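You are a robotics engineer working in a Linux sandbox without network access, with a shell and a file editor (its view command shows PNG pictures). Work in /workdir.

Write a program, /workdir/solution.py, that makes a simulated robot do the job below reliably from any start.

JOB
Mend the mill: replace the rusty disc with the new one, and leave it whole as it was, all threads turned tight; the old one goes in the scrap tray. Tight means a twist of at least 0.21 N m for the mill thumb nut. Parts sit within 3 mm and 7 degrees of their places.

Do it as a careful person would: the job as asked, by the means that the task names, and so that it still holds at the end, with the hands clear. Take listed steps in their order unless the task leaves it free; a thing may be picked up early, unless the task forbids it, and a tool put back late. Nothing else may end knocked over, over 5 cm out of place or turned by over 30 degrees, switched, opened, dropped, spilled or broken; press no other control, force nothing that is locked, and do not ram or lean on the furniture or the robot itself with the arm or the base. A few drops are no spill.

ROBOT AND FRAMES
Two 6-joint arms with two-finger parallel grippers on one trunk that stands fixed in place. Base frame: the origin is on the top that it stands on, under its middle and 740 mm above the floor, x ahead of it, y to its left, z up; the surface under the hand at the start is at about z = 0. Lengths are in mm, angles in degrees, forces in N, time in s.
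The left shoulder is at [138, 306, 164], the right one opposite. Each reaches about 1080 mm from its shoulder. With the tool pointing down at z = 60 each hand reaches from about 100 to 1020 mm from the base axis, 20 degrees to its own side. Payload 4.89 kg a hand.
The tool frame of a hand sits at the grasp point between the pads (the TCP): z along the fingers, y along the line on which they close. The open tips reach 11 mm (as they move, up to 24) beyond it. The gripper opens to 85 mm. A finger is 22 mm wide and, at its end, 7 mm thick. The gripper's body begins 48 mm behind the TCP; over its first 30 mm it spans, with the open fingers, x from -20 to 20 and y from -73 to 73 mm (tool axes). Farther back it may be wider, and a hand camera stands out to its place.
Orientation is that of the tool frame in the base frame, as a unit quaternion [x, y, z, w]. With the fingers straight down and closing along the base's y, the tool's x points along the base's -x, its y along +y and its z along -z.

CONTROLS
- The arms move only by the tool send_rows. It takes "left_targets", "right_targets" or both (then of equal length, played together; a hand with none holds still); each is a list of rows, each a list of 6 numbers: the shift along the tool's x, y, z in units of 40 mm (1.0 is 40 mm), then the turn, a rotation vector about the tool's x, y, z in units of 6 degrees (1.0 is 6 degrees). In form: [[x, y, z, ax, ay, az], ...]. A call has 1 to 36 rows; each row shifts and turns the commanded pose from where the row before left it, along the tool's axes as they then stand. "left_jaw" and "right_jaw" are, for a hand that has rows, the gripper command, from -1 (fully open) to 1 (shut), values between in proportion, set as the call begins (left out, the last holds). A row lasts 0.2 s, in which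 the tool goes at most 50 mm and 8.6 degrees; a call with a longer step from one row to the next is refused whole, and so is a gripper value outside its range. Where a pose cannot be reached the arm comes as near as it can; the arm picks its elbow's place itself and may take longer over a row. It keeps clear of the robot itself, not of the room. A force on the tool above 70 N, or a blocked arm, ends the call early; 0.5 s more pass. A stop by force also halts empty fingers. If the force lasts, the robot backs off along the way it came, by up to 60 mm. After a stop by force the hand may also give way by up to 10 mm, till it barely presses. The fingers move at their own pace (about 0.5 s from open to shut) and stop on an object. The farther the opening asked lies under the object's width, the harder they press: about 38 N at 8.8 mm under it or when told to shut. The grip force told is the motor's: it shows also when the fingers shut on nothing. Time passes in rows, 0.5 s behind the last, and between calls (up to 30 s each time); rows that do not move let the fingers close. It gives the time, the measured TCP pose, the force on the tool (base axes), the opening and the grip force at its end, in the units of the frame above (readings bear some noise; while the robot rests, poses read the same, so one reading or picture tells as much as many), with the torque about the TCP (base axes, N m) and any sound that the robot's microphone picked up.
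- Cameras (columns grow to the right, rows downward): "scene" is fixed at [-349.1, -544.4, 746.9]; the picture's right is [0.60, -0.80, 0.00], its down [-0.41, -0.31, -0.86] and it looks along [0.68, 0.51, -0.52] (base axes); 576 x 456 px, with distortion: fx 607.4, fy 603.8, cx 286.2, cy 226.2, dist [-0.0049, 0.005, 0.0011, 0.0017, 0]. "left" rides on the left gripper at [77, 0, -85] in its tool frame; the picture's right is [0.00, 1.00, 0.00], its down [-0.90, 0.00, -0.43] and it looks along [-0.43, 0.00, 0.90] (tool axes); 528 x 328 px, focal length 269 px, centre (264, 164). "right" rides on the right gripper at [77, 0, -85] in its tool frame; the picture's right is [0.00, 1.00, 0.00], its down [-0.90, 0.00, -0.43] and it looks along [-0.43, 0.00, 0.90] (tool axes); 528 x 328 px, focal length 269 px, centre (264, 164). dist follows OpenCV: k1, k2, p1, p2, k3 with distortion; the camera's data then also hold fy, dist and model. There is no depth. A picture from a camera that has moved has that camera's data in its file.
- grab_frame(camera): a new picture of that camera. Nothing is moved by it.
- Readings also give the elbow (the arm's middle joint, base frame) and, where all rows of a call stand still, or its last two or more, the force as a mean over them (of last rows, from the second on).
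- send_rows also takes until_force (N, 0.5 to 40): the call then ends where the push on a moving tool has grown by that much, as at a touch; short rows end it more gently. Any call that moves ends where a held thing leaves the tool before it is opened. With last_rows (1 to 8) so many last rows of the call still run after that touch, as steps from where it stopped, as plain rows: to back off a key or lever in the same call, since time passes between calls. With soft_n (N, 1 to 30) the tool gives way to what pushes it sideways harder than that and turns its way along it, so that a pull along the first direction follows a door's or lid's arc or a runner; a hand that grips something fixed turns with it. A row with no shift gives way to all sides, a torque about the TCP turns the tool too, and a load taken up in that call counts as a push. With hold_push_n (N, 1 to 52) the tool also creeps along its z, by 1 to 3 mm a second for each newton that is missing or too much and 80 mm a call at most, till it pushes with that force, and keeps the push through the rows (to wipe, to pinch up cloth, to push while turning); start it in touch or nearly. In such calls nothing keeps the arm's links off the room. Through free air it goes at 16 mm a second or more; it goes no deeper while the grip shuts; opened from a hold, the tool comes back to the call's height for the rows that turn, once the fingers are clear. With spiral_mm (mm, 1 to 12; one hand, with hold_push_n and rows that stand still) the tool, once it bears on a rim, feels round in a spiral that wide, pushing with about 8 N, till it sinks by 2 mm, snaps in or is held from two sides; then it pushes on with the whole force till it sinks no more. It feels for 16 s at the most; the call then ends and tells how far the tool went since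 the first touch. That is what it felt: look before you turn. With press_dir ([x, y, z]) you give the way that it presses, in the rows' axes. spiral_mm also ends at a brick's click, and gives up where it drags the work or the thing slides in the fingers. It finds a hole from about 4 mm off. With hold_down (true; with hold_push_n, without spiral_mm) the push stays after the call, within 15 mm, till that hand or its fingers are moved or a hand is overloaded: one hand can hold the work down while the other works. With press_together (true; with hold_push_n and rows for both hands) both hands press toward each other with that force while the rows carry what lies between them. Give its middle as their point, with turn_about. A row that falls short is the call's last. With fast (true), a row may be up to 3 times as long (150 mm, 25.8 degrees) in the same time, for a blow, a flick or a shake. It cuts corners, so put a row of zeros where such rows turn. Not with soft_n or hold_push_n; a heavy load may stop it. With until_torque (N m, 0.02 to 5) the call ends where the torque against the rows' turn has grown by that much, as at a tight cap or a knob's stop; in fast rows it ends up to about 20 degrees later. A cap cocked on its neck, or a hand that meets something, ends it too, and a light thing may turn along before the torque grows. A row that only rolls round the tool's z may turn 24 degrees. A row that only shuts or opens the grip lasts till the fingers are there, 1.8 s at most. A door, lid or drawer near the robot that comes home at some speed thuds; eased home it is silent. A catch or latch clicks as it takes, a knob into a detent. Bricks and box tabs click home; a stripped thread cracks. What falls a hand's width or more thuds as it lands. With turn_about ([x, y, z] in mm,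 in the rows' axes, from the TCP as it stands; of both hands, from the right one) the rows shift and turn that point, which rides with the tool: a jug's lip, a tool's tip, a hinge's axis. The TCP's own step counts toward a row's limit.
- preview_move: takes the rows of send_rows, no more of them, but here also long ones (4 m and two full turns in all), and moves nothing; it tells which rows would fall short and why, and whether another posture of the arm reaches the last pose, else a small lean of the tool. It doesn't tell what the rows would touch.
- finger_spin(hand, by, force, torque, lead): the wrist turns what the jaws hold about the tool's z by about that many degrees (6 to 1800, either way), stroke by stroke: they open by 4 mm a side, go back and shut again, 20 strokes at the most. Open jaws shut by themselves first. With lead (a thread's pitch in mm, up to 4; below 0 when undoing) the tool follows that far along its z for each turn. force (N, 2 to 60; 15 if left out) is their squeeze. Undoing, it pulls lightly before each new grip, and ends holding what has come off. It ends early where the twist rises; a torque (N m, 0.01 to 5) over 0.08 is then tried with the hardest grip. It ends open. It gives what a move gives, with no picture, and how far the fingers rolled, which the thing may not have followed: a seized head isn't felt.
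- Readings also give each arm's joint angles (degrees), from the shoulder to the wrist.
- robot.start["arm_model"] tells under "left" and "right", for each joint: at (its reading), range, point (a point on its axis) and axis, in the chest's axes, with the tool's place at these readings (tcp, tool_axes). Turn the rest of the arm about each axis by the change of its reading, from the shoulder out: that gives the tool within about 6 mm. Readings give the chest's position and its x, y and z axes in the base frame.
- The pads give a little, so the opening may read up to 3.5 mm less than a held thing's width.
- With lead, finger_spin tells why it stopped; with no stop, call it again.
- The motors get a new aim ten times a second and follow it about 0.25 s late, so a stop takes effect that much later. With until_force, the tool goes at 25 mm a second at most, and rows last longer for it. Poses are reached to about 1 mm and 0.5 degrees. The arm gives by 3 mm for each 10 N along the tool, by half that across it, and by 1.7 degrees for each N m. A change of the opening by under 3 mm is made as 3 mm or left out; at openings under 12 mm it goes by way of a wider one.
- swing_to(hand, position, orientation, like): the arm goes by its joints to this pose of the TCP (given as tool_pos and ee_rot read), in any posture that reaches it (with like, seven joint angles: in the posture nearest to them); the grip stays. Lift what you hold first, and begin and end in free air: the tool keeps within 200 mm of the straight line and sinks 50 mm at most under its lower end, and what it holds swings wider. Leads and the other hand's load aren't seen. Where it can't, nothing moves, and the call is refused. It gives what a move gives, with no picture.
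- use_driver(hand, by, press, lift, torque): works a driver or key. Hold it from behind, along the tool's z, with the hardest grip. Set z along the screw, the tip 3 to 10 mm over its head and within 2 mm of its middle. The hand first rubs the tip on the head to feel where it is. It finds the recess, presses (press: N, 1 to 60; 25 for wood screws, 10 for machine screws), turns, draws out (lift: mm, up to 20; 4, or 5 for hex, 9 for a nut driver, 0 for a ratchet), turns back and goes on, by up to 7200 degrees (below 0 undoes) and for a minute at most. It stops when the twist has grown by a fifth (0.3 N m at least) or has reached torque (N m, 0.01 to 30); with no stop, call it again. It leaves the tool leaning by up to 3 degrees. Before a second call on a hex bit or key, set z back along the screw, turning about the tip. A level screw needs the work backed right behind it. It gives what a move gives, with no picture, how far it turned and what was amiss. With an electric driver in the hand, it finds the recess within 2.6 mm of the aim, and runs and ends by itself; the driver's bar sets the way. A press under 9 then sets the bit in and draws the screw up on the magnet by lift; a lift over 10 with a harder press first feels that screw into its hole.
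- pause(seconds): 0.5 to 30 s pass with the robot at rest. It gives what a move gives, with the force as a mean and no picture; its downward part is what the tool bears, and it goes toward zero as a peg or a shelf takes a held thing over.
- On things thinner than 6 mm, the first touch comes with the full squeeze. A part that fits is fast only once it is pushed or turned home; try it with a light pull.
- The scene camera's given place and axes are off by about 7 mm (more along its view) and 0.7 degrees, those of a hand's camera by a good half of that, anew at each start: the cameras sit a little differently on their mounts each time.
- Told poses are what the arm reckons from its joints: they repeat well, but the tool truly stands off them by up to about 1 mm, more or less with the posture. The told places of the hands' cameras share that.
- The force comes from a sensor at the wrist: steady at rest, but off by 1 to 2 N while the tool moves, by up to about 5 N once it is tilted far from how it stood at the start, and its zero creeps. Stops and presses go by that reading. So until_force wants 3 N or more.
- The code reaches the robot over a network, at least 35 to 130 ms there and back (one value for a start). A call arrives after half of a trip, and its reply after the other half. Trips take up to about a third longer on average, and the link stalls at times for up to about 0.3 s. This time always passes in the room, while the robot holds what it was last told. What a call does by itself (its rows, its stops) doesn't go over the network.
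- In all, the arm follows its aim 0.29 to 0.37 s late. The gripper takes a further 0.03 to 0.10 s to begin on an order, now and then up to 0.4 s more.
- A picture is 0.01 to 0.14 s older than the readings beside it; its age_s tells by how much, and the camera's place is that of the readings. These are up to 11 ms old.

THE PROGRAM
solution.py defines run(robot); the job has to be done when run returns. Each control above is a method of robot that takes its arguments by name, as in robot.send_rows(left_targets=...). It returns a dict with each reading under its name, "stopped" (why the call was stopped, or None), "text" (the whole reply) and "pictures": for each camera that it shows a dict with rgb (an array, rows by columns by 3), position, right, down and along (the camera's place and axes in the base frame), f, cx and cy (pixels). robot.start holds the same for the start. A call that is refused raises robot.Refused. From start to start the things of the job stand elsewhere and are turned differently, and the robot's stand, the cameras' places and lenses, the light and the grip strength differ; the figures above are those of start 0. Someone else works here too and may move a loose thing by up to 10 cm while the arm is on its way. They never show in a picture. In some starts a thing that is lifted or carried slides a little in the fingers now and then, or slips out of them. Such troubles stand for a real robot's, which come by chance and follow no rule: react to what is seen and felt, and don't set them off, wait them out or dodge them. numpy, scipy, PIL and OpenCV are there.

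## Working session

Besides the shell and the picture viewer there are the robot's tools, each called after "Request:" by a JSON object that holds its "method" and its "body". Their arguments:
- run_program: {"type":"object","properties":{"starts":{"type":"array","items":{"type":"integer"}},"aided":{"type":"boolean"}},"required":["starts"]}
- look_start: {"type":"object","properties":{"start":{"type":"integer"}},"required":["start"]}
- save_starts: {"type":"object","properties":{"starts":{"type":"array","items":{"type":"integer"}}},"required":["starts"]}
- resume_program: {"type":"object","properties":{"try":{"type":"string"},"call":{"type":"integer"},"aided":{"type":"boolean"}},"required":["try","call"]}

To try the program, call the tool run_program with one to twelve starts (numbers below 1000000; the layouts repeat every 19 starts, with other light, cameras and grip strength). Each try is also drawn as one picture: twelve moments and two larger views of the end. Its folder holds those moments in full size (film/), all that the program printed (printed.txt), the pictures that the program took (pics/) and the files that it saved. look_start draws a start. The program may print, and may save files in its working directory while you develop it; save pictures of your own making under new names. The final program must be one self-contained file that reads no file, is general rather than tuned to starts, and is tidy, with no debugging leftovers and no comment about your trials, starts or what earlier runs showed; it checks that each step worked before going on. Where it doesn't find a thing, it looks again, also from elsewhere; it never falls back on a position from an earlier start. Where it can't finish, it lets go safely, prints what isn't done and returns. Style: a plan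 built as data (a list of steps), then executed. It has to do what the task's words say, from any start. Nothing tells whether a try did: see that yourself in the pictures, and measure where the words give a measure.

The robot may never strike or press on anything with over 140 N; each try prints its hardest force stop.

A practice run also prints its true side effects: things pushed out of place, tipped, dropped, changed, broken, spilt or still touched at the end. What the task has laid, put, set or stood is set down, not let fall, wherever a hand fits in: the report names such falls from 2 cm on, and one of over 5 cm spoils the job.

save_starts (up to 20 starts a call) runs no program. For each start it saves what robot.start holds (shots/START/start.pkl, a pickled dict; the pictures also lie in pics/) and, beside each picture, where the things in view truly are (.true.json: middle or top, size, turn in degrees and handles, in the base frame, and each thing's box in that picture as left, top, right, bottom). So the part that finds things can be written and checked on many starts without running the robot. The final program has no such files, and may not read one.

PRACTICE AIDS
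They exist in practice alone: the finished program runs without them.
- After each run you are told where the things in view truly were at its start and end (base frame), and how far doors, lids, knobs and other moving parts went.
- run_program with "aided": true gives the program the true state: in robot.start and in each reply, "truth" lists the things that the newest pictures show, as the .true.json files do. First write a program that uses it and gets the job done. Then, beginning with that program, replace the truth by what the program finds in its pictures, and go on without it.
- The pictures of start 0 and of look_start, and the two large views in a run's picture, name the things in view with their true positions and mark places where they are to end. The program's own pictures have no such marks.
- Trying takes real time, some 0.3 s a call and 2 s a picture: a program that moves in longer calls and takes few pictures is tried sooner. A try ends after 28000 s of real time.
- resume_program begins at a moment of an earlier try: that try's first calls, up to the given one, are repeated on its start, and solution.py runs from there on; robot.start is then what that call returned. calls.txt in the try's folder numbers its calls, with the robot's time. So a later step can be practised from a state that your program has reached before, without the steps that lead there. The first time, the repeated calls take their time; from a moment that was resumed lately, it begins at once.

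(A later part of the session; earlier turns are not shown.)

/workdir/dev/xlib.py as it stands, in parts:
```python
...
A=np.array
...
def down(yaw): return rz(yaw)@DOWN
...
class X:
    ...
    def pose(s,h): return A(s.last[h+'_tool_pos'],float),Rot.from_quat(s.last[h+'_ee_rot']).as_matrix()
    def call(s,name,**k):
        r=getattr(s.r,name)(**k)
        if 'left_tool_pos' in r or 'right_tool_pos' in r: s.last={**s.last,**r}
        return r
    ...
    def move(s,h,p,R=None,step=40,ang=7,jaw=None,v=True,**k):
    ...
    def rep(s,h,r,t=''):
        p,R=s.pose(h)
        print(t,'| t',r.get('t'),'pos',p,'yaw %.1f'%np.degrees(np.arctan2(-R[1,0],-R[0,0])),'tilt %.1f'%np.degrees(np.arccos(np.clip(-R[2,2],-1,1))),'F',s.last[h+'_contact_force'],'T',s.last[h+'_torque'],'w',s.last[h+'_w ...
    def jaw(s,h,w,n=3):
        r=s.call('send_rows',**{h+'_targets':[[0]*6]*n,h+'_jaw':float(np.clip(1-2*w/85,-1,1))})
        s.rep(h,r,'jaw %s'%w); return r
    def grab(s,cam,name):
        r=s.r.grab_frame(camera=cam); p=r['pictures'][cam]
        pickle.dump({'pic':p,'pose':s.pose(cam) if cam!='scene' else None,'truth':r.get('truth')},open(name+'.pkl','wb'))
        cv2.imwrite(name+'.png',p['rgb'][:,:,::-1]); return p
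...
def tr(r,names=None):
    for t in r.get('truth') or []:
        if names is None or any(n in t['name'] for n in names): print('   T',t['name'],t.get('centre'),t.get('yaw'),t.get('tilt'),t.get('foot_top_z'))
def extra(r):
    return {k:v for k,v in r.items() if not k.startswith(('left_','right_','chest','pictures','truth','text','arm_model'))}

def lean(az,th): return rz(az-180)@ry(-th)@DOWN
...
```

Request:
{"method": "resume_program", "body": {"try": "runs/012_start0", "call": 334, "aided": true}}

```text
start 0: the program ran to its end; ended at 758 s after 52 calls; force stops 0; side effects: cm crank is still touched; cm nut is still touched; picture: runs/013_start0/film.png
truly, at the start (base frame, mm): new disc middle [207.0, -25.0, 8.0], turned -167.0 degrees; feed auger middle [320.0, 90.0, 115.0], turned -90.0 degrees; corn hopper middle [320.0, 90.0, 89.0], turned -90.0 degrees; mill crank middle [320.0, 50.0, 170.0], turned -90.0 degrees; mill thumb nut middle [320.0, 90.0, 171.0], turned -90.0 degrees; scrap top [380.0, 390.0, 4.0], turned -90.0 degrees; corn mill leaflet middle [507.0, -264.0, 133.0], turned -102.0 degrees; scrap tray middle [380.0, 390.0, 13.0], turned -90.0 degrees
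truly, at the end (base frame, mm): mill runner middle [320.0, 90.0, 74.0], turned -124.0 degrees; feed auger middle [320.0, 90.0, 115.0], turned -131.0 degrees; corn hopper middle [319.0, 90.0, 89.0], turned -90.0 degrees; mill crank middle [295.0, 58.0, 168.0], turned -127.0 degrees; mill thumb nut middle [320.0, 90.0, 172.0], turned -49.0 degrees; scrap tray middle [380.0, 390.0, 13.0], turned -90.0 degrees; corn mill leaflet middle [507.0, -264.0, 133.0], turned -102.0 degrees
] T [0.14, 0.06, 0.0] w 42.1 0.1 
     {'stopped': None, 't': 735.3}
ret | t 738.0 pos [319.6  89.  185.5] yaw 30.3 tilt 0.1 F [0.5, -0.7, 0.6] T [0.1, 0.1, 0.0] w 42.1 0.0 
     {'stopped': None, 't': 738.0}
shut | t 739.0 pos [319.6  89.3 185.7] yaw 30.1 tilt 0.1 F [-0.3, 1.0, 1.3] T [0.14, 0.04, 0.02] w 30.2 38.1 
     {'stopped': None, 't': 739.0}
fwd | t 741.7 pos [320.4  89.4 184.7] yaw 151.2 tilt 0.2 F [3.0, 2.3, 0.9] T [-0.04, 0.11, 0.03] w 30.2 37.3 
     {'stopped': None, 't': 741.7}
   T mill crank [320.0, 49.0, 168.0] -90.0 4 [138.0, 198.0]
   T mill thumb nut [320.0, 90.0, 173.0] -86.0 0 [164.0, 182.0]
open | t 743.2 pos [320.3  89.4 184.7] yaw 151.0 tilt 0.3 F [0.1, -0.6, 0.6] T [0.1, 0.02, 0.01] w 42.1 0.1 
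     {'stopped': None, 't': 743.2}
ret | t 745.9 pos [319.7  89.3 184.5] yaw 16.6 tilt 0.2 F [0.4, 0.1, -0.3] T [0.02, 0.08, 0.01] w 42.1 0.0 
     {'stopped': None, 't': 745.9}
shut | t 747.6 pos [319.8  89.8 184.5] yaw 16.6 tilt 0.3 F [0.8, 2.0, 0.6] T [0.15, 0.08, 0.04] w 29.9 37.9 
     {'stopped': None, 't': 747.6}
fwd | t 750.3 pos [320.   89.6 183.9] yaw 151.4 tilt 0.2 F [2.8, 8.4, 0.7] T [0.0, -0.06, 0.01] w 29.9 37.3 
     {'stopped': None, 't': 750.3, 'left hand out of reach, approached as far as the arm can': 'row 10 (row 10: joint 6 at its end (1 is at the shoulder); short by 1.0 mm and 15.0 degrees)'}
   T mill crank [320.0, 49.0, 168.0] -90.0 4 [138.0, 198.0]
   T mill thumb nut [320.0, 90.0, 173.0] 47.0 0 [163.0, 182.0]
open | t 751.8 pos [320.   89.7 183.8] yaw 151.3 tilt 0.2 F [-0.6, -0.4, 1.0] T [0.07, -0.07, -0.02] w 42.5 0.1 
     {'stopped': None, 't': 751.8}
ret | t 754.5 pos [318.9  88.1 183.5] yaw 16.2 tilt 0.3 F [-0.5, -0.4, 0.2] T [0.07, -0.06, 0.01] w 42.5 0.0 
     {'stopped': None, 't': 754.5}
shut | t 755.7 pos [319.2  89.6 183.8] yaw 16.2 tilt 0.3 F [-0.5, 4.3, 1.2] T [0.03, -0.14, 0.0] w 29.5 38.4 
     {'stopped': None, 't': 755.7}
fwd | t 757.7 pos [319.9  90.  183.7] yaw -73.4 tilt 0.2 F [-0.7, -0.7, 1.0] T [0.18, -0.09, -0.06] w 28.8 38.2 stopped in row 5 (left hand): the torque grew by the amount asked; the commanded pose is n
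     {'stopped': 'stopped in row 5 (left hand): the torque grew by the amount asked; the commanded pose is now the measured one', 't': 757.7, 'stopped in row 5 (left hand)': 'the torque grew by the amount asked; the commanded pose is now the measured one'}
   T mill crank [295.0, 58.0, 168.0] -127.0 4 [138.0, 198.0]
   T mill thumb nut [320.0, 90.0, 172.0] -49.0 0 [163.0, 181.0]
```

```bash
cd /workdir; d=$(ls -d runs/* | tail -1); cut -c1-230 $d/printed.txt | grep -v "'stopped': None, 't': [0-9.]*}" | grep -v "^open\|^ret" | head -50; tail -1 $d/calls.txt
```

```text
jaw 40 | t 680.4 pos [319.8  62.1 170.1] yaw -90.0 tilt 0.4 F [0.1, -0.2, 0.7] T [0.05, 0.03, 0.0] w 40.0 0.0 
   T mill crank [320.0, 49.0, 168.0] -90.0 4 [138.0, 198.0]
move [320.  63. 250.] | t 681.5 pos [319.3  62.6 250.8] yaw -90.0 tilt 0.2 F [-0.2, -0.5, 0.2] T [0.1, -0.03, 0.01] w 40.0 0.1 
move [500 240 250] | t 683.6 pos [499.1 240.8 249.7] yaw -134.8 tilt 0.3 F [0.4, -0.4, 0.9] T [0.07, 0.06, 0.01] w 50.0 0.0 
move [500 240  50] | t 685.2 pos [499.  240.5  50.2] yaw -134.6 tilt 0.2 F [0.2, -0.5, 0.7] T [0.09, 0.04, -0.01] w 50.0 0.1 
move [500 240  26] | t 686.5 pos [499.1 239.9  25.8] yaw -134.6 tilt 0.2 F [0.0, -0.4, 0.5] T [0.05, 0.0, -0.01] w 50.0 0.1 
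jaw 0 | t 688.4 pos [499.1 240.   25.8] yaw -134.6 tilt 0.2 F [0.2, -0.4, 0.6] T [0.06, 0.02, -0.02] w 31.3 38.0 
move [500 240 240] | t 690.2 pos [498.8 240.5 241. ] yaw -134.6 tilt 0.2 F [0.0, -0.8, -0.2] T [0.13, 0.01, 0.0] w 31.3 37.6 
move [320.  90. 240.] | t 692.1 pos [319.   89.6 240.1] yaw -134.7 tilt 0.2 F [0.4, -0.8, 0.4] T [0.13, 0.07, 0.0] w 31.3 37.3 
move [320.  90. 210.] | t 693.0 pos [319.4  89.8 210.8] yaw -134.6 tilt 0.2 F [0.3, -0.7, 1.0] T [0.1, 0.06, 0.0] w 31.3 37.7 
   T mill thumb nut [320.0, 90.0, 194.0] -87.0 0 [185.0, 203.0]
move [320.  90. 185.] | t 695.1 pos [319.6  89.5 195. ] yaw -134.6 tilt 0.2 F [0.1, -0.3, -0.1] T [0.07, 0.05, 0.04] w 31.3 37.9 stopped in row 7 (left hand): the force on the tool changed by as much as was asked; the c
   T mill thumb nut [320.0, 90.0, 178.0] -87.0 0 [169.0, 187.0]
back | t 698.2 pos [320.1  89.4 191.6] yaw 105.0 tilt 0.1 F [2.9, -1.1, 2.9] T [0.05, 0.08, -0.18] w 30.2 37.9 
   T mill thumb nut [320.0, 90.0, 178.0] -85.0 0 [169.0, 187.0]
fwd | t 701.4 pos [320.3  90.2 190.8] yaw -134.9 tilt 0.1 F [2.3, 2.3, 3.5] T [0.06, 0.0, 0.03] w 30.2 38.5 
   T mill crank [320.0, 49.0, 168.0] -90.0 4 [138.0, 198.0]
   T mill thumb nut [320.0, 90.0, 177.0] 35.0 0 [168.0, 186.0]
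shut | t 706.6 pos [319.9  89.4 189.8] yaw 90.1 tilt 0.0 F [1.7, -0.3, 1.6] T [0.04, 0.02, 0.0] w 30.2 37.8 
fwd | t 709.7 pos [320.4  90.2 189. ] yaw -150.2 tilt 0.1 F [3.2, 1.7, 2.9] T [0.12, 0.09, 0.03] w 30.2 38.1 
   T mill crank [320.0, 49.0, 168.0] -90.0 4 [138.0, 198.0]
   T mill thumb nut [320.0, 90.0, 177.0] 154.0 0 [168.0, 186.0]
shut | t 715.0 pos [320.   89.3 188.4] yaw 75.2 tilt 0.2 F [-0.2, -0.7, 1.0] T [0.1, -0.04, 0.02] w 30.2 37.8 
fwd | t 717.7 pos [320.4  90.  187.3] yaw -164.9 tilt 0.3 F [3.7, 0.7, 0.5] T [0.16, 0.05, 0.03] w 30.2 37.4 
   T mill crank [320.0, 49.0, 168.0] -90.0 4 [138.0, 198.0]
   T mill thumb nut [320.0, 90.0, 176.0] -86.0 0 [167.0, 185.0]
shut | t 723.1 pos [319.5  89.4 187.4] yaw 60.2 tilt 0.2 F [0.1, -1.0, 0.4] T [0.15, 0.03, 0.0] w 30.2 38.1 
fwd | t 725.8 pos [320.4  89.9 186.5] yaw -179.9 tilt 0.2 F [3.1, 1.5, 0.4] T [0.13, 0.02, 0.04] w 30.2 37.6 
   T mill crank [320.0, 49.0, 168.0] -90.0 4 [138.0, 198.0]
   T mill thumb nut [320.0, 90.0, 175.0] 34.0 0 [166.0, 184.0]
shut | t 731.1 pos [319.6  89.3 186.4] yaw 45.2 tilt 0.2 F [-0.6, -0.3, 0.8] T [0.05, -0.09, 0.01] w 30.2 37.6 
fwd | t 734.2 pos [320.5  89.8 185.7] yaw 165.2 tilt 0.3 F [2.3, 2.0, 0.5] T [0.15, -0.1, 0.03] w 30.2 38.0 
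   T mill crank [320.0, 49.0, 168.0] -90.0 4 [138.0, 198.0]
   T mill thumb nut [320.0, 90.0, 174.0] 153.0 0 [165.0, 183.0]
shut | t 739.0 pos [319.6  89.3 185.7] yaw 30.1 tilt 0.1 F [-0.3, 1.0, 1.3] T [0.14, 0.04, 0.02] w 30.2 38.1 
fwd | t 741.7 pos [320.4  89.4 184.7] yaw 151.2 tilt 0.2 F [3.0, 2.3, 0.9] T [-0.04, 0.11, 0.03] w 30.2 37.3 
   T mill crank [320.0, 49.0, 168.0] -90.0 4 [138.0, 198.0]
   T mill thumb nut [320.0, 90.0, 173.0] -86.0 0 [164.0, 182.0]
shut | t 747.6 pos [319.8  89.8 184.5] yaw 16.6 tilt 0.3 F [0.8, 2.0, 0.6] T [0.15, 0.08, 0.04] w 29.9 37.9 
fwd | t 750.3 pos [320.   89.6 183.9] yaw 151.4 tilt 0.2 F [2.8, 8.4, 0.7] T [0.0, -0.06, 0.01] w 29.9 37.3 
     {'stopped': None, 't': 750.3, 'left hand out of reach, approached as far as the arm can': 'row 10 (row 10: joint 6 at its end (1 is at the shoulder); short by 1.0 mm and 15.0 degrees)'}
   T mill crank [320.0, 49.0, 168.0] -90.0 4 [138.0, 198.0]
   T mill thumb nut [320.0, 90.0, 173.0] 47.0 0 [163.0, 182.0]
shut | t 755.7 pos [319.2  89.6 183.8] yaw 16.2 tilt 0.3 F [-0.5, 4.3, 1.2] T [0.03, -0.14, 0.0] w 29.5 38.4 
fwd | t 757.7 pos [319.9  90.  183.7] yaw -73.4 tilt 0.2 F [-0.7, -0.7, 1.0] T [0.18, -0.09, -0.06] w 28.8 38.2 stopped in row 5 (left hand): the torque grew by the amount asked; the commanded pose is n
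     {'stopped': 'stopped in row 5 (left hand): the torque grew by the amount asked; the commanded pose is now the measured one', 't': 757.7, 'stopped in row 5 (left hand)': 'the torque grew by the amount asked; the commanded pose
   T mill crank [295.0, 58.0, 168.0] -127.0 4 [138.0, 198.0]
   T mill thumb nut [320.0, 90.0, 172.0] -49.0 0 [163.0, 181.0]
386 757.7 s grab_frame
```

```bash
cd /workdir; cat > dev/e13.py <<'EOF'
def run(robot):
    x=X(robot)
    m=A([320,90,0.]); Z=A([0,0,1.])
    h='left'
    def T(*n): tr(robot.grab_frame(camera=h),n)
    def raw(t,rows,v=True,**k):
        r=x.call('send_rows',left_targets=rows,**k)
        if v: x.rep(h,r,t)
        return r
    x.jaw(h,40); T('crank')
    x.move(h,m+[0,-27,250],down(-90),v=False); x.move(h,m+[0,0,250],down(0),v=False); x.move(h,m+[0,0,250],down(90),v=False,jaw=1-100/85)
    x.move(h,m+171*Z,down(90),step=15); x.jaw(h,0,5); T('crank'); x.grab(h,'hubgrip')
    x.move(h,m+178*Z,down(90),step=3); T('crank')
    x.move(h,m+160*Z,down(90),step=3,until_force=15); T('crank')
    x.jaw(h,50); x.call('pause',seconds=1); T('crank')
    x.move(h,m+250*Z,down(90),v=False);x.move(h,[500,240,250],down(0),v=False)
    x.move(h,[500,240,250],down(90),v=False); x.move(h,[500,240,50],down(90),v=False); x.move(h,[500,240,26],down(90),step=10); x.jaw(h,0,5)
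    x.move(h,[500,240,240],down(90),v=False); x.move(h,m+240*Z,down(90),v=False); x.move(h,m+210*Z,down(90)); T('nut')
    x.move(h,m+185*Z,down(90),step=3,until_force=4); T('nut')
    z=x.pose(h)[0][2]
    for i in range(12):
        r=raw('fwd',[[0,0,1.25*22.5/360/40,0,0,3.75]]*12,until_torque=0.15); T('nut','crank')
        if r['stopped']: break
        raw('open',[[0]*6],left_jaw=1-2*42/85,v=False)
        raw('ret',[[0,0,0,0,0,-3.75]]*12,v=False)
        raw('shut',[[0]*6],left_jaw=1)
    for i in range(8):
        r=raw('tight',[[0,0,0,0,0,.5]]*2); T('nut','crank')
        if abs(r['left_torque'][2])>.45 or x.last['left_joint angles'][-1]<-168: break
EOF
cat dev/xlib.py dev/e13.py > solution.py
```

```text
(no output)
```

Request:
{"method": "resume_program", "body": {"try": "runs/012_start0", "call": 334, "aided": true}}

```text
start 0: the program ran to its end; ended at 796 s after 84 calls; force stops 0; side effects: cm nut is still touched; picture: runs/014_start0/film.png
truly, at the start (base frame, mm): new disc middle [207.0, -25.0, 8.0], turned -167.0 degrees; feed auger middle [320.0, 90.0, 115.0], turned -90.0 degrees; corn hopper middle [320.0, 90.0, 89.0], turned -90.0 degrees; mill crank middle [320.0, 50.0, 170.0], turned -90.0 degrees; mill thumb nut middle [320.0, 90.0, 171.0], turned -90.0 degrees; scrap top [380.0, 390.0, 4.0], turned -90.0 degrees; corn mill leaflet middle [507.0, -264.0, 133.0], turned -102.0 degrees; scrap tray middle [380.0, 390.0, 13.0], turned -90.0 degrees
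truly, at the end (base frame, mm): mill runner middle [320.0, 90.0, 74.0], turned -92.0 degrees; feed auger middle [320.0, 90.0, 115.0], turned -90.0 degrees; corn hopper middle [319.0, 90.0, 89.0], turned -90.0 degrees; mill crank middle [320.0, 51.0, 170.0], turned -90.0 degrees; mill thumb nut middle [320.0, 90.0, 171.0], turned -119.0 degrees; rusty disc middle [376.0, 377.0, 12.0], turned -157.0 degrees; scrap tray middle [380.0, 390.0, 13.0], turned -90.0 degrees; corn mill leaflet middle [507.0, -264.0, 133.0], turned -102.0 degrees
   T mill thumb nut [320.0, 90.0, 172.0] -178.0 0 [163.0, 181.0]
shut | t 778.5 pos [320.2  89.8 187. ] yaw 90.1 tilt 0.2 F [0.1, -0.8, 1.2] T [0.13, 0.06, 0.03] w 31.3 37.7 
fwd | t 781.5 pos [319.7  89.6 186. ] yaw -180.0 tilt 0.1 F [-0.3, -0.3, 3.9] T [0.13, 0.06, 0.13] w 31.3 37.6 
   T mill crank [320.0, 51.0, 170.0] -90.0 0 [144.0, 196.0]
   T mill thumb nut [320.0, 90.0, 171.0] -88.0 0 [162.0, 180.0]
shut | t 787.4 pos [320.1  89.9 185.5] yaw 90.1 tilt 0.2 F [2.0, -1.6, 0.6] T [0.03, 0.1, 0.01] w 31.3 37.5 
fwd | t 788.4 pos [320.1  89.9 185.5] yaw 79.1 tilt 0.2 F [0.0, 0.1, 0.5] T [0.0, -0.03, -0.16] w 31.0 37.2 stopped in row 3 (left hand): the torque grew by the amount asked; the commanded pose is n
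   T mill crank [320.0, 51.0, 170.0] -90.0 0 [144.0, 196.0]
   T mill thumb nut [320.0, 90.0, 171.0] -95.0 0 [162.0, 180.0]
tight | t 789.5 pos [320.1  89.9 185.5] yaw 73.9 tilt 0.1 F [-0.4, -0.8, 1.1] T [0.23, 0.08, 0.17] w 31.0 36.8 
   T mill crank [320.0, 51.0, 170.0] -90.0 0 [144.0, 196.0]
   T mill thumb nut [320.0, 90.0, 171.0] -100.0 0 [162.0, 180.0]
tight | t 790.6 pos [320.2  89.9 185.5] yaw 67.7 tilt 0.0 F [0.0, -0.2, 0.9] T [0.04, -0.02, 0.17] w 30.2 35.8 
   T mill crank [320.0, 51.0, 170.0] -90.0 0 [144.0, 196.0]
   T mill thumb nut [320.0, 90.0, 171.0] -102.0 0 [162.0, 180.0]
tight | t 791.8 pos [320.2  90.  185.5] yaw 61.8 tilt 0.2 F [0.0, -0.8, 1.3] T [0.12, 0.05, 0.05] w 29.5 32.3 
   T mill crank [320.0, 51.0, 170.0] -90.0 0 [144.0, 196.0]
   T mill thumb nut [320.0, 90.0, 171.0] -102.0 0 [162.0, 180.0]
tight | t 792.9 pos [320.2  90.1 185.6] yaw 56.1 tilt 0.0 F [0.0, -0.5, 0.9] T [0.08, -0.08, 0.23] w 28.8 30.7 
   T mill crank [320.0, 51.0, 170.0] -90.0 0 [144.0, 196.0]
   T mill thumb nut [320.0, 90.0, 171.0] -103.0 0 [162.0, 180.0]
tight | t 794.0 pos [320.2  90.1 185.6] yaw 50.1 tilt 0.1 F [-0.5, -0.4, 0.8] T [0.02, -0.13, 0.36] w 28.8 30.2 
   T mill crank [320.0, 51.0, 170.0] -90.0 0 [144.0, 196.0]
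   T mill thumb nut [320.0, 90.0, 171.0] -108.0 0 [162.0, 180.0]
tight | t 795.2 pos [320.3  90.2 185.6] yaw 44.2 tilt 0.1 F [-0.3, -0.6, 2.3] T [0.21, 0.18, 0.37] w 28.8 29.6 
   T mill crank [320.0, 51.0, 170.0] -90.0 0 [144.0, 196.0]
   T mill thumb nut [320.0, 90.0, 171.0] -114.0 0 [162.0, 180.0]
tight | t 796.3 pos [320.4  90.1 185.6] yaw 38.4 tilt 0.1 F [0.0, -1.1, 0.8] T [0.1, 0.03, 0.52] w 28.8 30.2 
   T mill crank [320.0, 51.0, 170.0] -90.0 0 [144.0, 196.0]
   T mill thumb nut [320.0, 90.0, 171.0] -119.0 0 [162.0, 180.0]
```

```bash
cd /workdir; d=$(ls -d runs/* | tail -1); cut -c1-150 $d/printed.txt | grep -v "^shut" | head -60; tail -1 $d/calls.txt
```

```text
jaw 40 | t 680.4 pos [319.8  62.1 170.1] yaw -90.0 tilt 0.4 F [0.1, -0.2, 0.7] T [0.05, 0.03, 0.0] w 40.0 0.0 
   T mill crank [320.0, 49.0, 168.0] -90.0 4 [138.0, 198.0]
move [320.  90. 171.] | t 689.9 pos [319.7  89.5 171. ] yaw 90.0 tilt 0.3 F [-0.1, -0.1, 0.7] T [0.04, 0.0, 0.01] w 50.0 0.1 
jaw 0 | t 692.0 pos [319.7  89.6 171.2] yaw 90.0 tilt 0.2 F [-0.2, -0.1, 0.8] T [0.11, -0.01, 0.0] w 28.8 37.6 
   T mill crank [320.0, 49.0, 168.0] -90.0 4 [139.0, 198.0]
move [320.  90. 178.] | t 693.4 pos [319.6  89.7 177.8] yaw 90.0 tilt 0.2 F [0.6, -0.4, -0.7] T [0.11, 0.07, -0.02] w 28.8 38.0 
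   T mill crank [320.0, 49.0, 175.0] -90.0 4 [145.0, 204.0]
move [320.  90. 160.] | t 695.2 pos [320.   89.7 170.4] yaw 90.0 tilt 0.2 F [1.2, -0.3, 1.4] T [0.08, 0.16, 0.0] w 28.8 37.5 stopped in row 6 (left ha
   T mill crank [320.0, 50.0, 170.0] -91.0 1 [143.0, 196.0]
jaw 50 | t 696.8 pos [319.9  89.7 170.4] yaw 90.0 tilt 0.2 F [1.0, -0.1, 0.8] T [0.03, 0.16, 0.0] w 50.4 0.0 
   T mill crank [320.0, 49.0, 168.0] -90.0 4 [138.0, 198.0]
move [500 240  26] | t 708.9 pos [499.7 240.1  25.7] yaw 90.2 tilt 0.2 F [-0.2, -0.4, 0.5] T [0.05, -0.02, 0.0] w 50.0 0.1 
jaw 0 | t 710.8 pos [499.3 239.7  25.8] yaw 90.2 tilt 0.1 F [0.2, -0.7, 0.7] T [0.09, 0.03, 0.0] w 31.3 37.4 
move [320.  90. 210.] | t 715.4 pos [319.4  89.9 210.2] yaw 90.2 tilt 0.1 F [0.3, -0.1, 0.9] T [0.0, 0.07, -0.01] w 31.3 38.2 
   T mill thumb nut [319.0, 90.0, 194.0] -87.0 0 [184.0, 203.0]
move [320.  90. 185.] | t 717.5 pos [319.9  89.4 194.7] yaw 90.2 tilt 0.3 F [-0.4, -1.1, 1.4] T [0.17, -0.1, 0.02] w 31.3 37.5 stopped in row 7 (left 
   T mill thumb nut [320.0, 90.0, 178.0] -87.0 0 [169.0, 187.0]
fwd | t 720.6 pos [320.1  89.7 193.9] yaw -179.9 tilt 0.2 F [2.9, 1.3, -0.2] T [0.1, 0.07, 0.04] w 31.3 37.7 
   T mill crank [320.0, 49.0, 168.0] -90.0 4 [138.0, 198.0]
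   T mill thumb nut [320.0, 90.0, 177.0] 3.0 0 [168.0, 186.0]
fwd | t 728.9 pos [320.   89.7 192.9] yaw -180.0 tilt 0.2 F [3.2, 2.7, 0.6] T [-0.03, 0.08, 0.06] w 31.3 38.2 
   T mill crank [320.0, 49.0, 168.0] -90.0 4 [138.0, 198.0]
   T mill thumb nut [320.0, 90.0, 176.0] 93.0 0 [167.0, 185.0]
fwd | t 737.7 pos [320.4  89.8 192.1] yaw 179.8 tilt 0.2 F [4.2, -0.9, 0.1] T [0.0, -0.04, 0.03] w 31.3 37.9 
   T mill crank [320.0, 49.0, 168.0] -90.0 4 [138.0, 198.0]
   T mill thumb nut [320.0, 90.0, 175.0] -178.0 0 [166.0, 184.0]
fwd | t 746.6 pos [320.2  89.9 191. ] yaw 179.8 tilt 0.2 F [-0.4, 0.2, 3.6] T [0.04, -0.04, 0.03] w 31.3 37.5 
   T mill crank [320.0, 49.0, 168.0] -90.0 4 [138.0, 198.0]
   T mill thumb nut [320.0, 90.0, 175.0] -88.0 0 [166.0, 184.0]
fwd | t 755.5 pos [320.2  89.8 189.6] yaw -180.0 tilt 0.2 F [0.5, -0.4, 0.7] T [0.09, 0.09, 0.04] w 31.3 38.0 
   T mill crank [320.0, 49.0, 168.0] -90.0 4 [138.0, 198.0]
   T mill thumb nut [320.0, 90.0, 174.0] 2.0 0 [165.0, 183.0]
fwd | t 763.9 pos [319.7  90.  188.1] yaw -179.7 tilt 0.1 F [0.0, -0.2, 0.7] T [0.07, 0.02, 0.03] w 31.3 37.9 
   T mill crank [320.0, 49.0, 168.0] -90.0 4 [138.0, 198.0]
   T mill thumb nut [320.0, 90.0, 173.0] 92.0 0 [164.0, 182.0]
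fwd | t 772.8 pos [320.3  89.8 187.2] yaw -179.9 tilt 0.2 F [-0.1, -0.8, 1.1] T [0.07, -0.08, 0.03] w 31.3 37.5 
   T mill crank [320.0, 50.0, 169.0] -90.0 3 [140.0, 197.0]
   T mill thumb nut [320.0, 90.0, 172.0] -178.0 0 [163.0, 181.0]
fwd | t 781.5 pos [319.7  89.6 186. ] yaw -180.0 tilt 0.1 F [-0.3, -0.3, 3.9] T [0.13, 0.06, 0.13] w 31.3 37.6 
   T mill crank [320.0, 51.0, 170.0] -90.0 0 [144.0, 196.0]
   T mill thumb nut [320.0, 90.0, 171.0] -88.0 0 [162.0, 180.0]
fwd | t 788.4 pos [320.1  89.9 185.5] yaw 79.1 tilt 0.2 F [0.0, 0.1, 0.5] T [0.0, -0.03, -0.16] w 31.0 37.2 stopped in row 3 (left hand): the torque g
   T mill crank [320.0, 51.0, 170.0] -90.0 0 [144.0, 196.0]
   T mill thumb nut [320.0, 90.0, 171.0] -95.0 0 [162.0, 180.0]
tight | t 789.5 pos [320.1  89.9 185.5] yaw 73.9 tilt 0.1 F [-0.4, -0.8, 1.1] T [0.23, 0.08, 0.17] w 31.0 36.8 
   T mill crank [320.0, 51.0, 170.0] -90.0 0 [144.0, 196.0]
   T mill thumb nut [320.0, 90.0, 171.0] -100.0 0 [162.0, 180.0]
tight | t 790.6 pos [320.2  89.9 185.5] yaw 67.7 tilt 0.0 F [0.0, -0.2, 0.9] T [0.04, -0.02, 0.17] w 30.2 35.8 
   T mill crank [320.0, 51.0, 170.0] -90.0 0 [144.0, 196.0]
   T mill thumb nut [320.0, 90.0, 171.0] -102.0 0 [162.0, 180.0]
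tight | t 791.8 pos [320.2  90.  185.5] yaw 61.8 tilt 0.2 F [0.0, -0.8, 1.3] T [0.12, 0.05, 0.05] w 29.5 32.3 
   T mill crank [320.0, 51.0, 170.0] -90.0 0 [144.0, 196.0]
   T mill thumb nut [320.0, 90.0, 171.0] -102.0 0 [162.0, 180.0]
tight | t 792.9 pos [320.2  90.1 185.6] yaw 56.1 tilt 0.0 F [0.0, -0.5, 0.9] T [0.08, -0.08, 0.23] w 28.8 30.7 
   T mill crank [320.0, 51.0, 170.0] -90.0 0 [144.0, 196.0]
   T mill thumb nut [320.0, 90.0, 171.0] -103.0 0 [162.0, 180.0]
tight | t 794.0 pos [320.2  90.1 185.6] yaw 50.1 tilt 0.1 F [-0.5, -0.4, 0.8] T [0.02, -0.13, 0.36] w 28.8 30.2 
   T mill crank [320.0, 51.0, 170.0] -90.0 0 [144.0, 196.0]
   T mill thumb nut [320.0, 90.0, 171.0] -108.0 0 [162.0, 180.0]
tight | t 795.2 pos [320.3  90.2 185.6] yaw 44.2 tilt 0.1 F [-0.3, -0.6, 2.3] T [0.21, 0.18, 0.37] w 28.8 29.6 
418 796.4 s grab_frame
```

```bash
cd /workdir; cat > dev/chk.py <<'EOF'
import glob,pickle
from xlib import *
for f in sorted(glob.glob('/workdir/runs/00[89]*/*.pkl'))[:12]:
    d=pickle.load(open(f,'rb')); p=d['pic']; P,R=d['pose']
    C=np.column_stack([p['right'],p['down'],p['along']])
    print(f[-22:],np.round(R.T@(p['position']-P),2),np.round(Rot.from_matrix(CAMR.T@R.T@C).as_rotvec(degrees=True),2),p['age_s'])
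EOF
cd dev; python3 chk.py; cd ..
cat > dev/e14.py <<'EOF'
def run(robot):
    x=X(robot)
    Z=A([0,0,1.]); h='left'
    T={t['name']:t for t in robot.start['truth']}
    m=A(T['corn hopper']['centre'])*[1,1,0]
    def shot(n):
        x.call('send_rows',left_targets=[[0]*6]); x.grab(h,n)
    x.move('right',[430,-430,450],down(0)); print(x.last['right_joint angles'],x.last['right_elbow'])
    x.move(h,[330,250,430],down(0)); shot('s0')
    x.move(h,[330,0,430],down(0)); shot('s1')
    x.move(h,[330,-150,430],down(0)); shot('s2'); print(x.last['left_joint angles'],extra(x.last))
    x.move(h,m+[0,0,300],down(0)); shot('c0')
    x.move(h,m+[0,0,225],down(0)); shot('c1')
    x.move(h,m+[0,0,225],down(90)); shot('c2')
    x.move(h,m+[0,60,260],down(90)); shot('c3')
    x.move(h,m+[0,0,225],down(-30),v=False)
    x.move(h,m+[0,0,225],down(-170)); shot('c4')
    x.move(h,m+[0,0,225],down(-90)); shot('c5')
    x.move(h,m+[0,5,235],lean(90,33)); shot('c6')
    d=A(T['new disc']['centre'])*[1,1,0]
    y=(T['new disc']['yaw']+70)%180-70
    x.move(h,d+260*Z,down(y)); shot('d0')
    x.move(h,d+75*Z,down(y)); shot('d1'); print(x.last['left_joint angles'],extra(x.last))
EOF
cat dev/xlib.py dev/e14.py > solution.py
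```

```text
08_start0/aug_grip.pkl [ 77.18  -0.46 -85.11] [-0.03  0.02  0.03] 0.025
08_start0/aug_held.pkl [ 77.28  -0.26 -85.01] [-0.03  0.03  0.03] 0.033
08_start0/aug_side.pkl [ 77.19  -0.11 -85.1 ] [ 0.05 -0.1  -0.03] 0.028
8_start0/aug_table.pkl [ 77.2  -0.4 -85. ] [ 0.01 -0.01  0.03] 0.023
008_start0/aug_top.pkl [ 77.3  -0.4 -85.4] [ 0.04 -0.    0.05] 0.044
8_start0/hop_table.pkl [ 77.5   -0.24 -85.1 ] [-0.06  0.01  0.1 ] 0.052
/008_start0/hop_up.pkl [ 77.16  -0.3  -85.22] [-0.03  0.02 -0.04] 0.029
08_start0/run_side.pkl [ 77.16  -0.49 -85.26] [ 0.07  0.03 -0.06] 0.051
/009_start0/bare_a.pkl [ 77.25  -0.52 -85.33] [-0.15 -0.09  0.01] 0.028
/009_start0/bare_b.pkl [ 77.19  -0.42 -85.15] [-0.03 -0.09 -0.  ] 0.035
/009_start0/bare_c.pkl [ 76.95  -0.5  -85.18] [-0.04 -0.03 -0.03] 0.031
/009_start0/bare_d.pkl [ 77.24  -0.31 -85.15] [-0.05 -0.01 -0.07] 0.037
```

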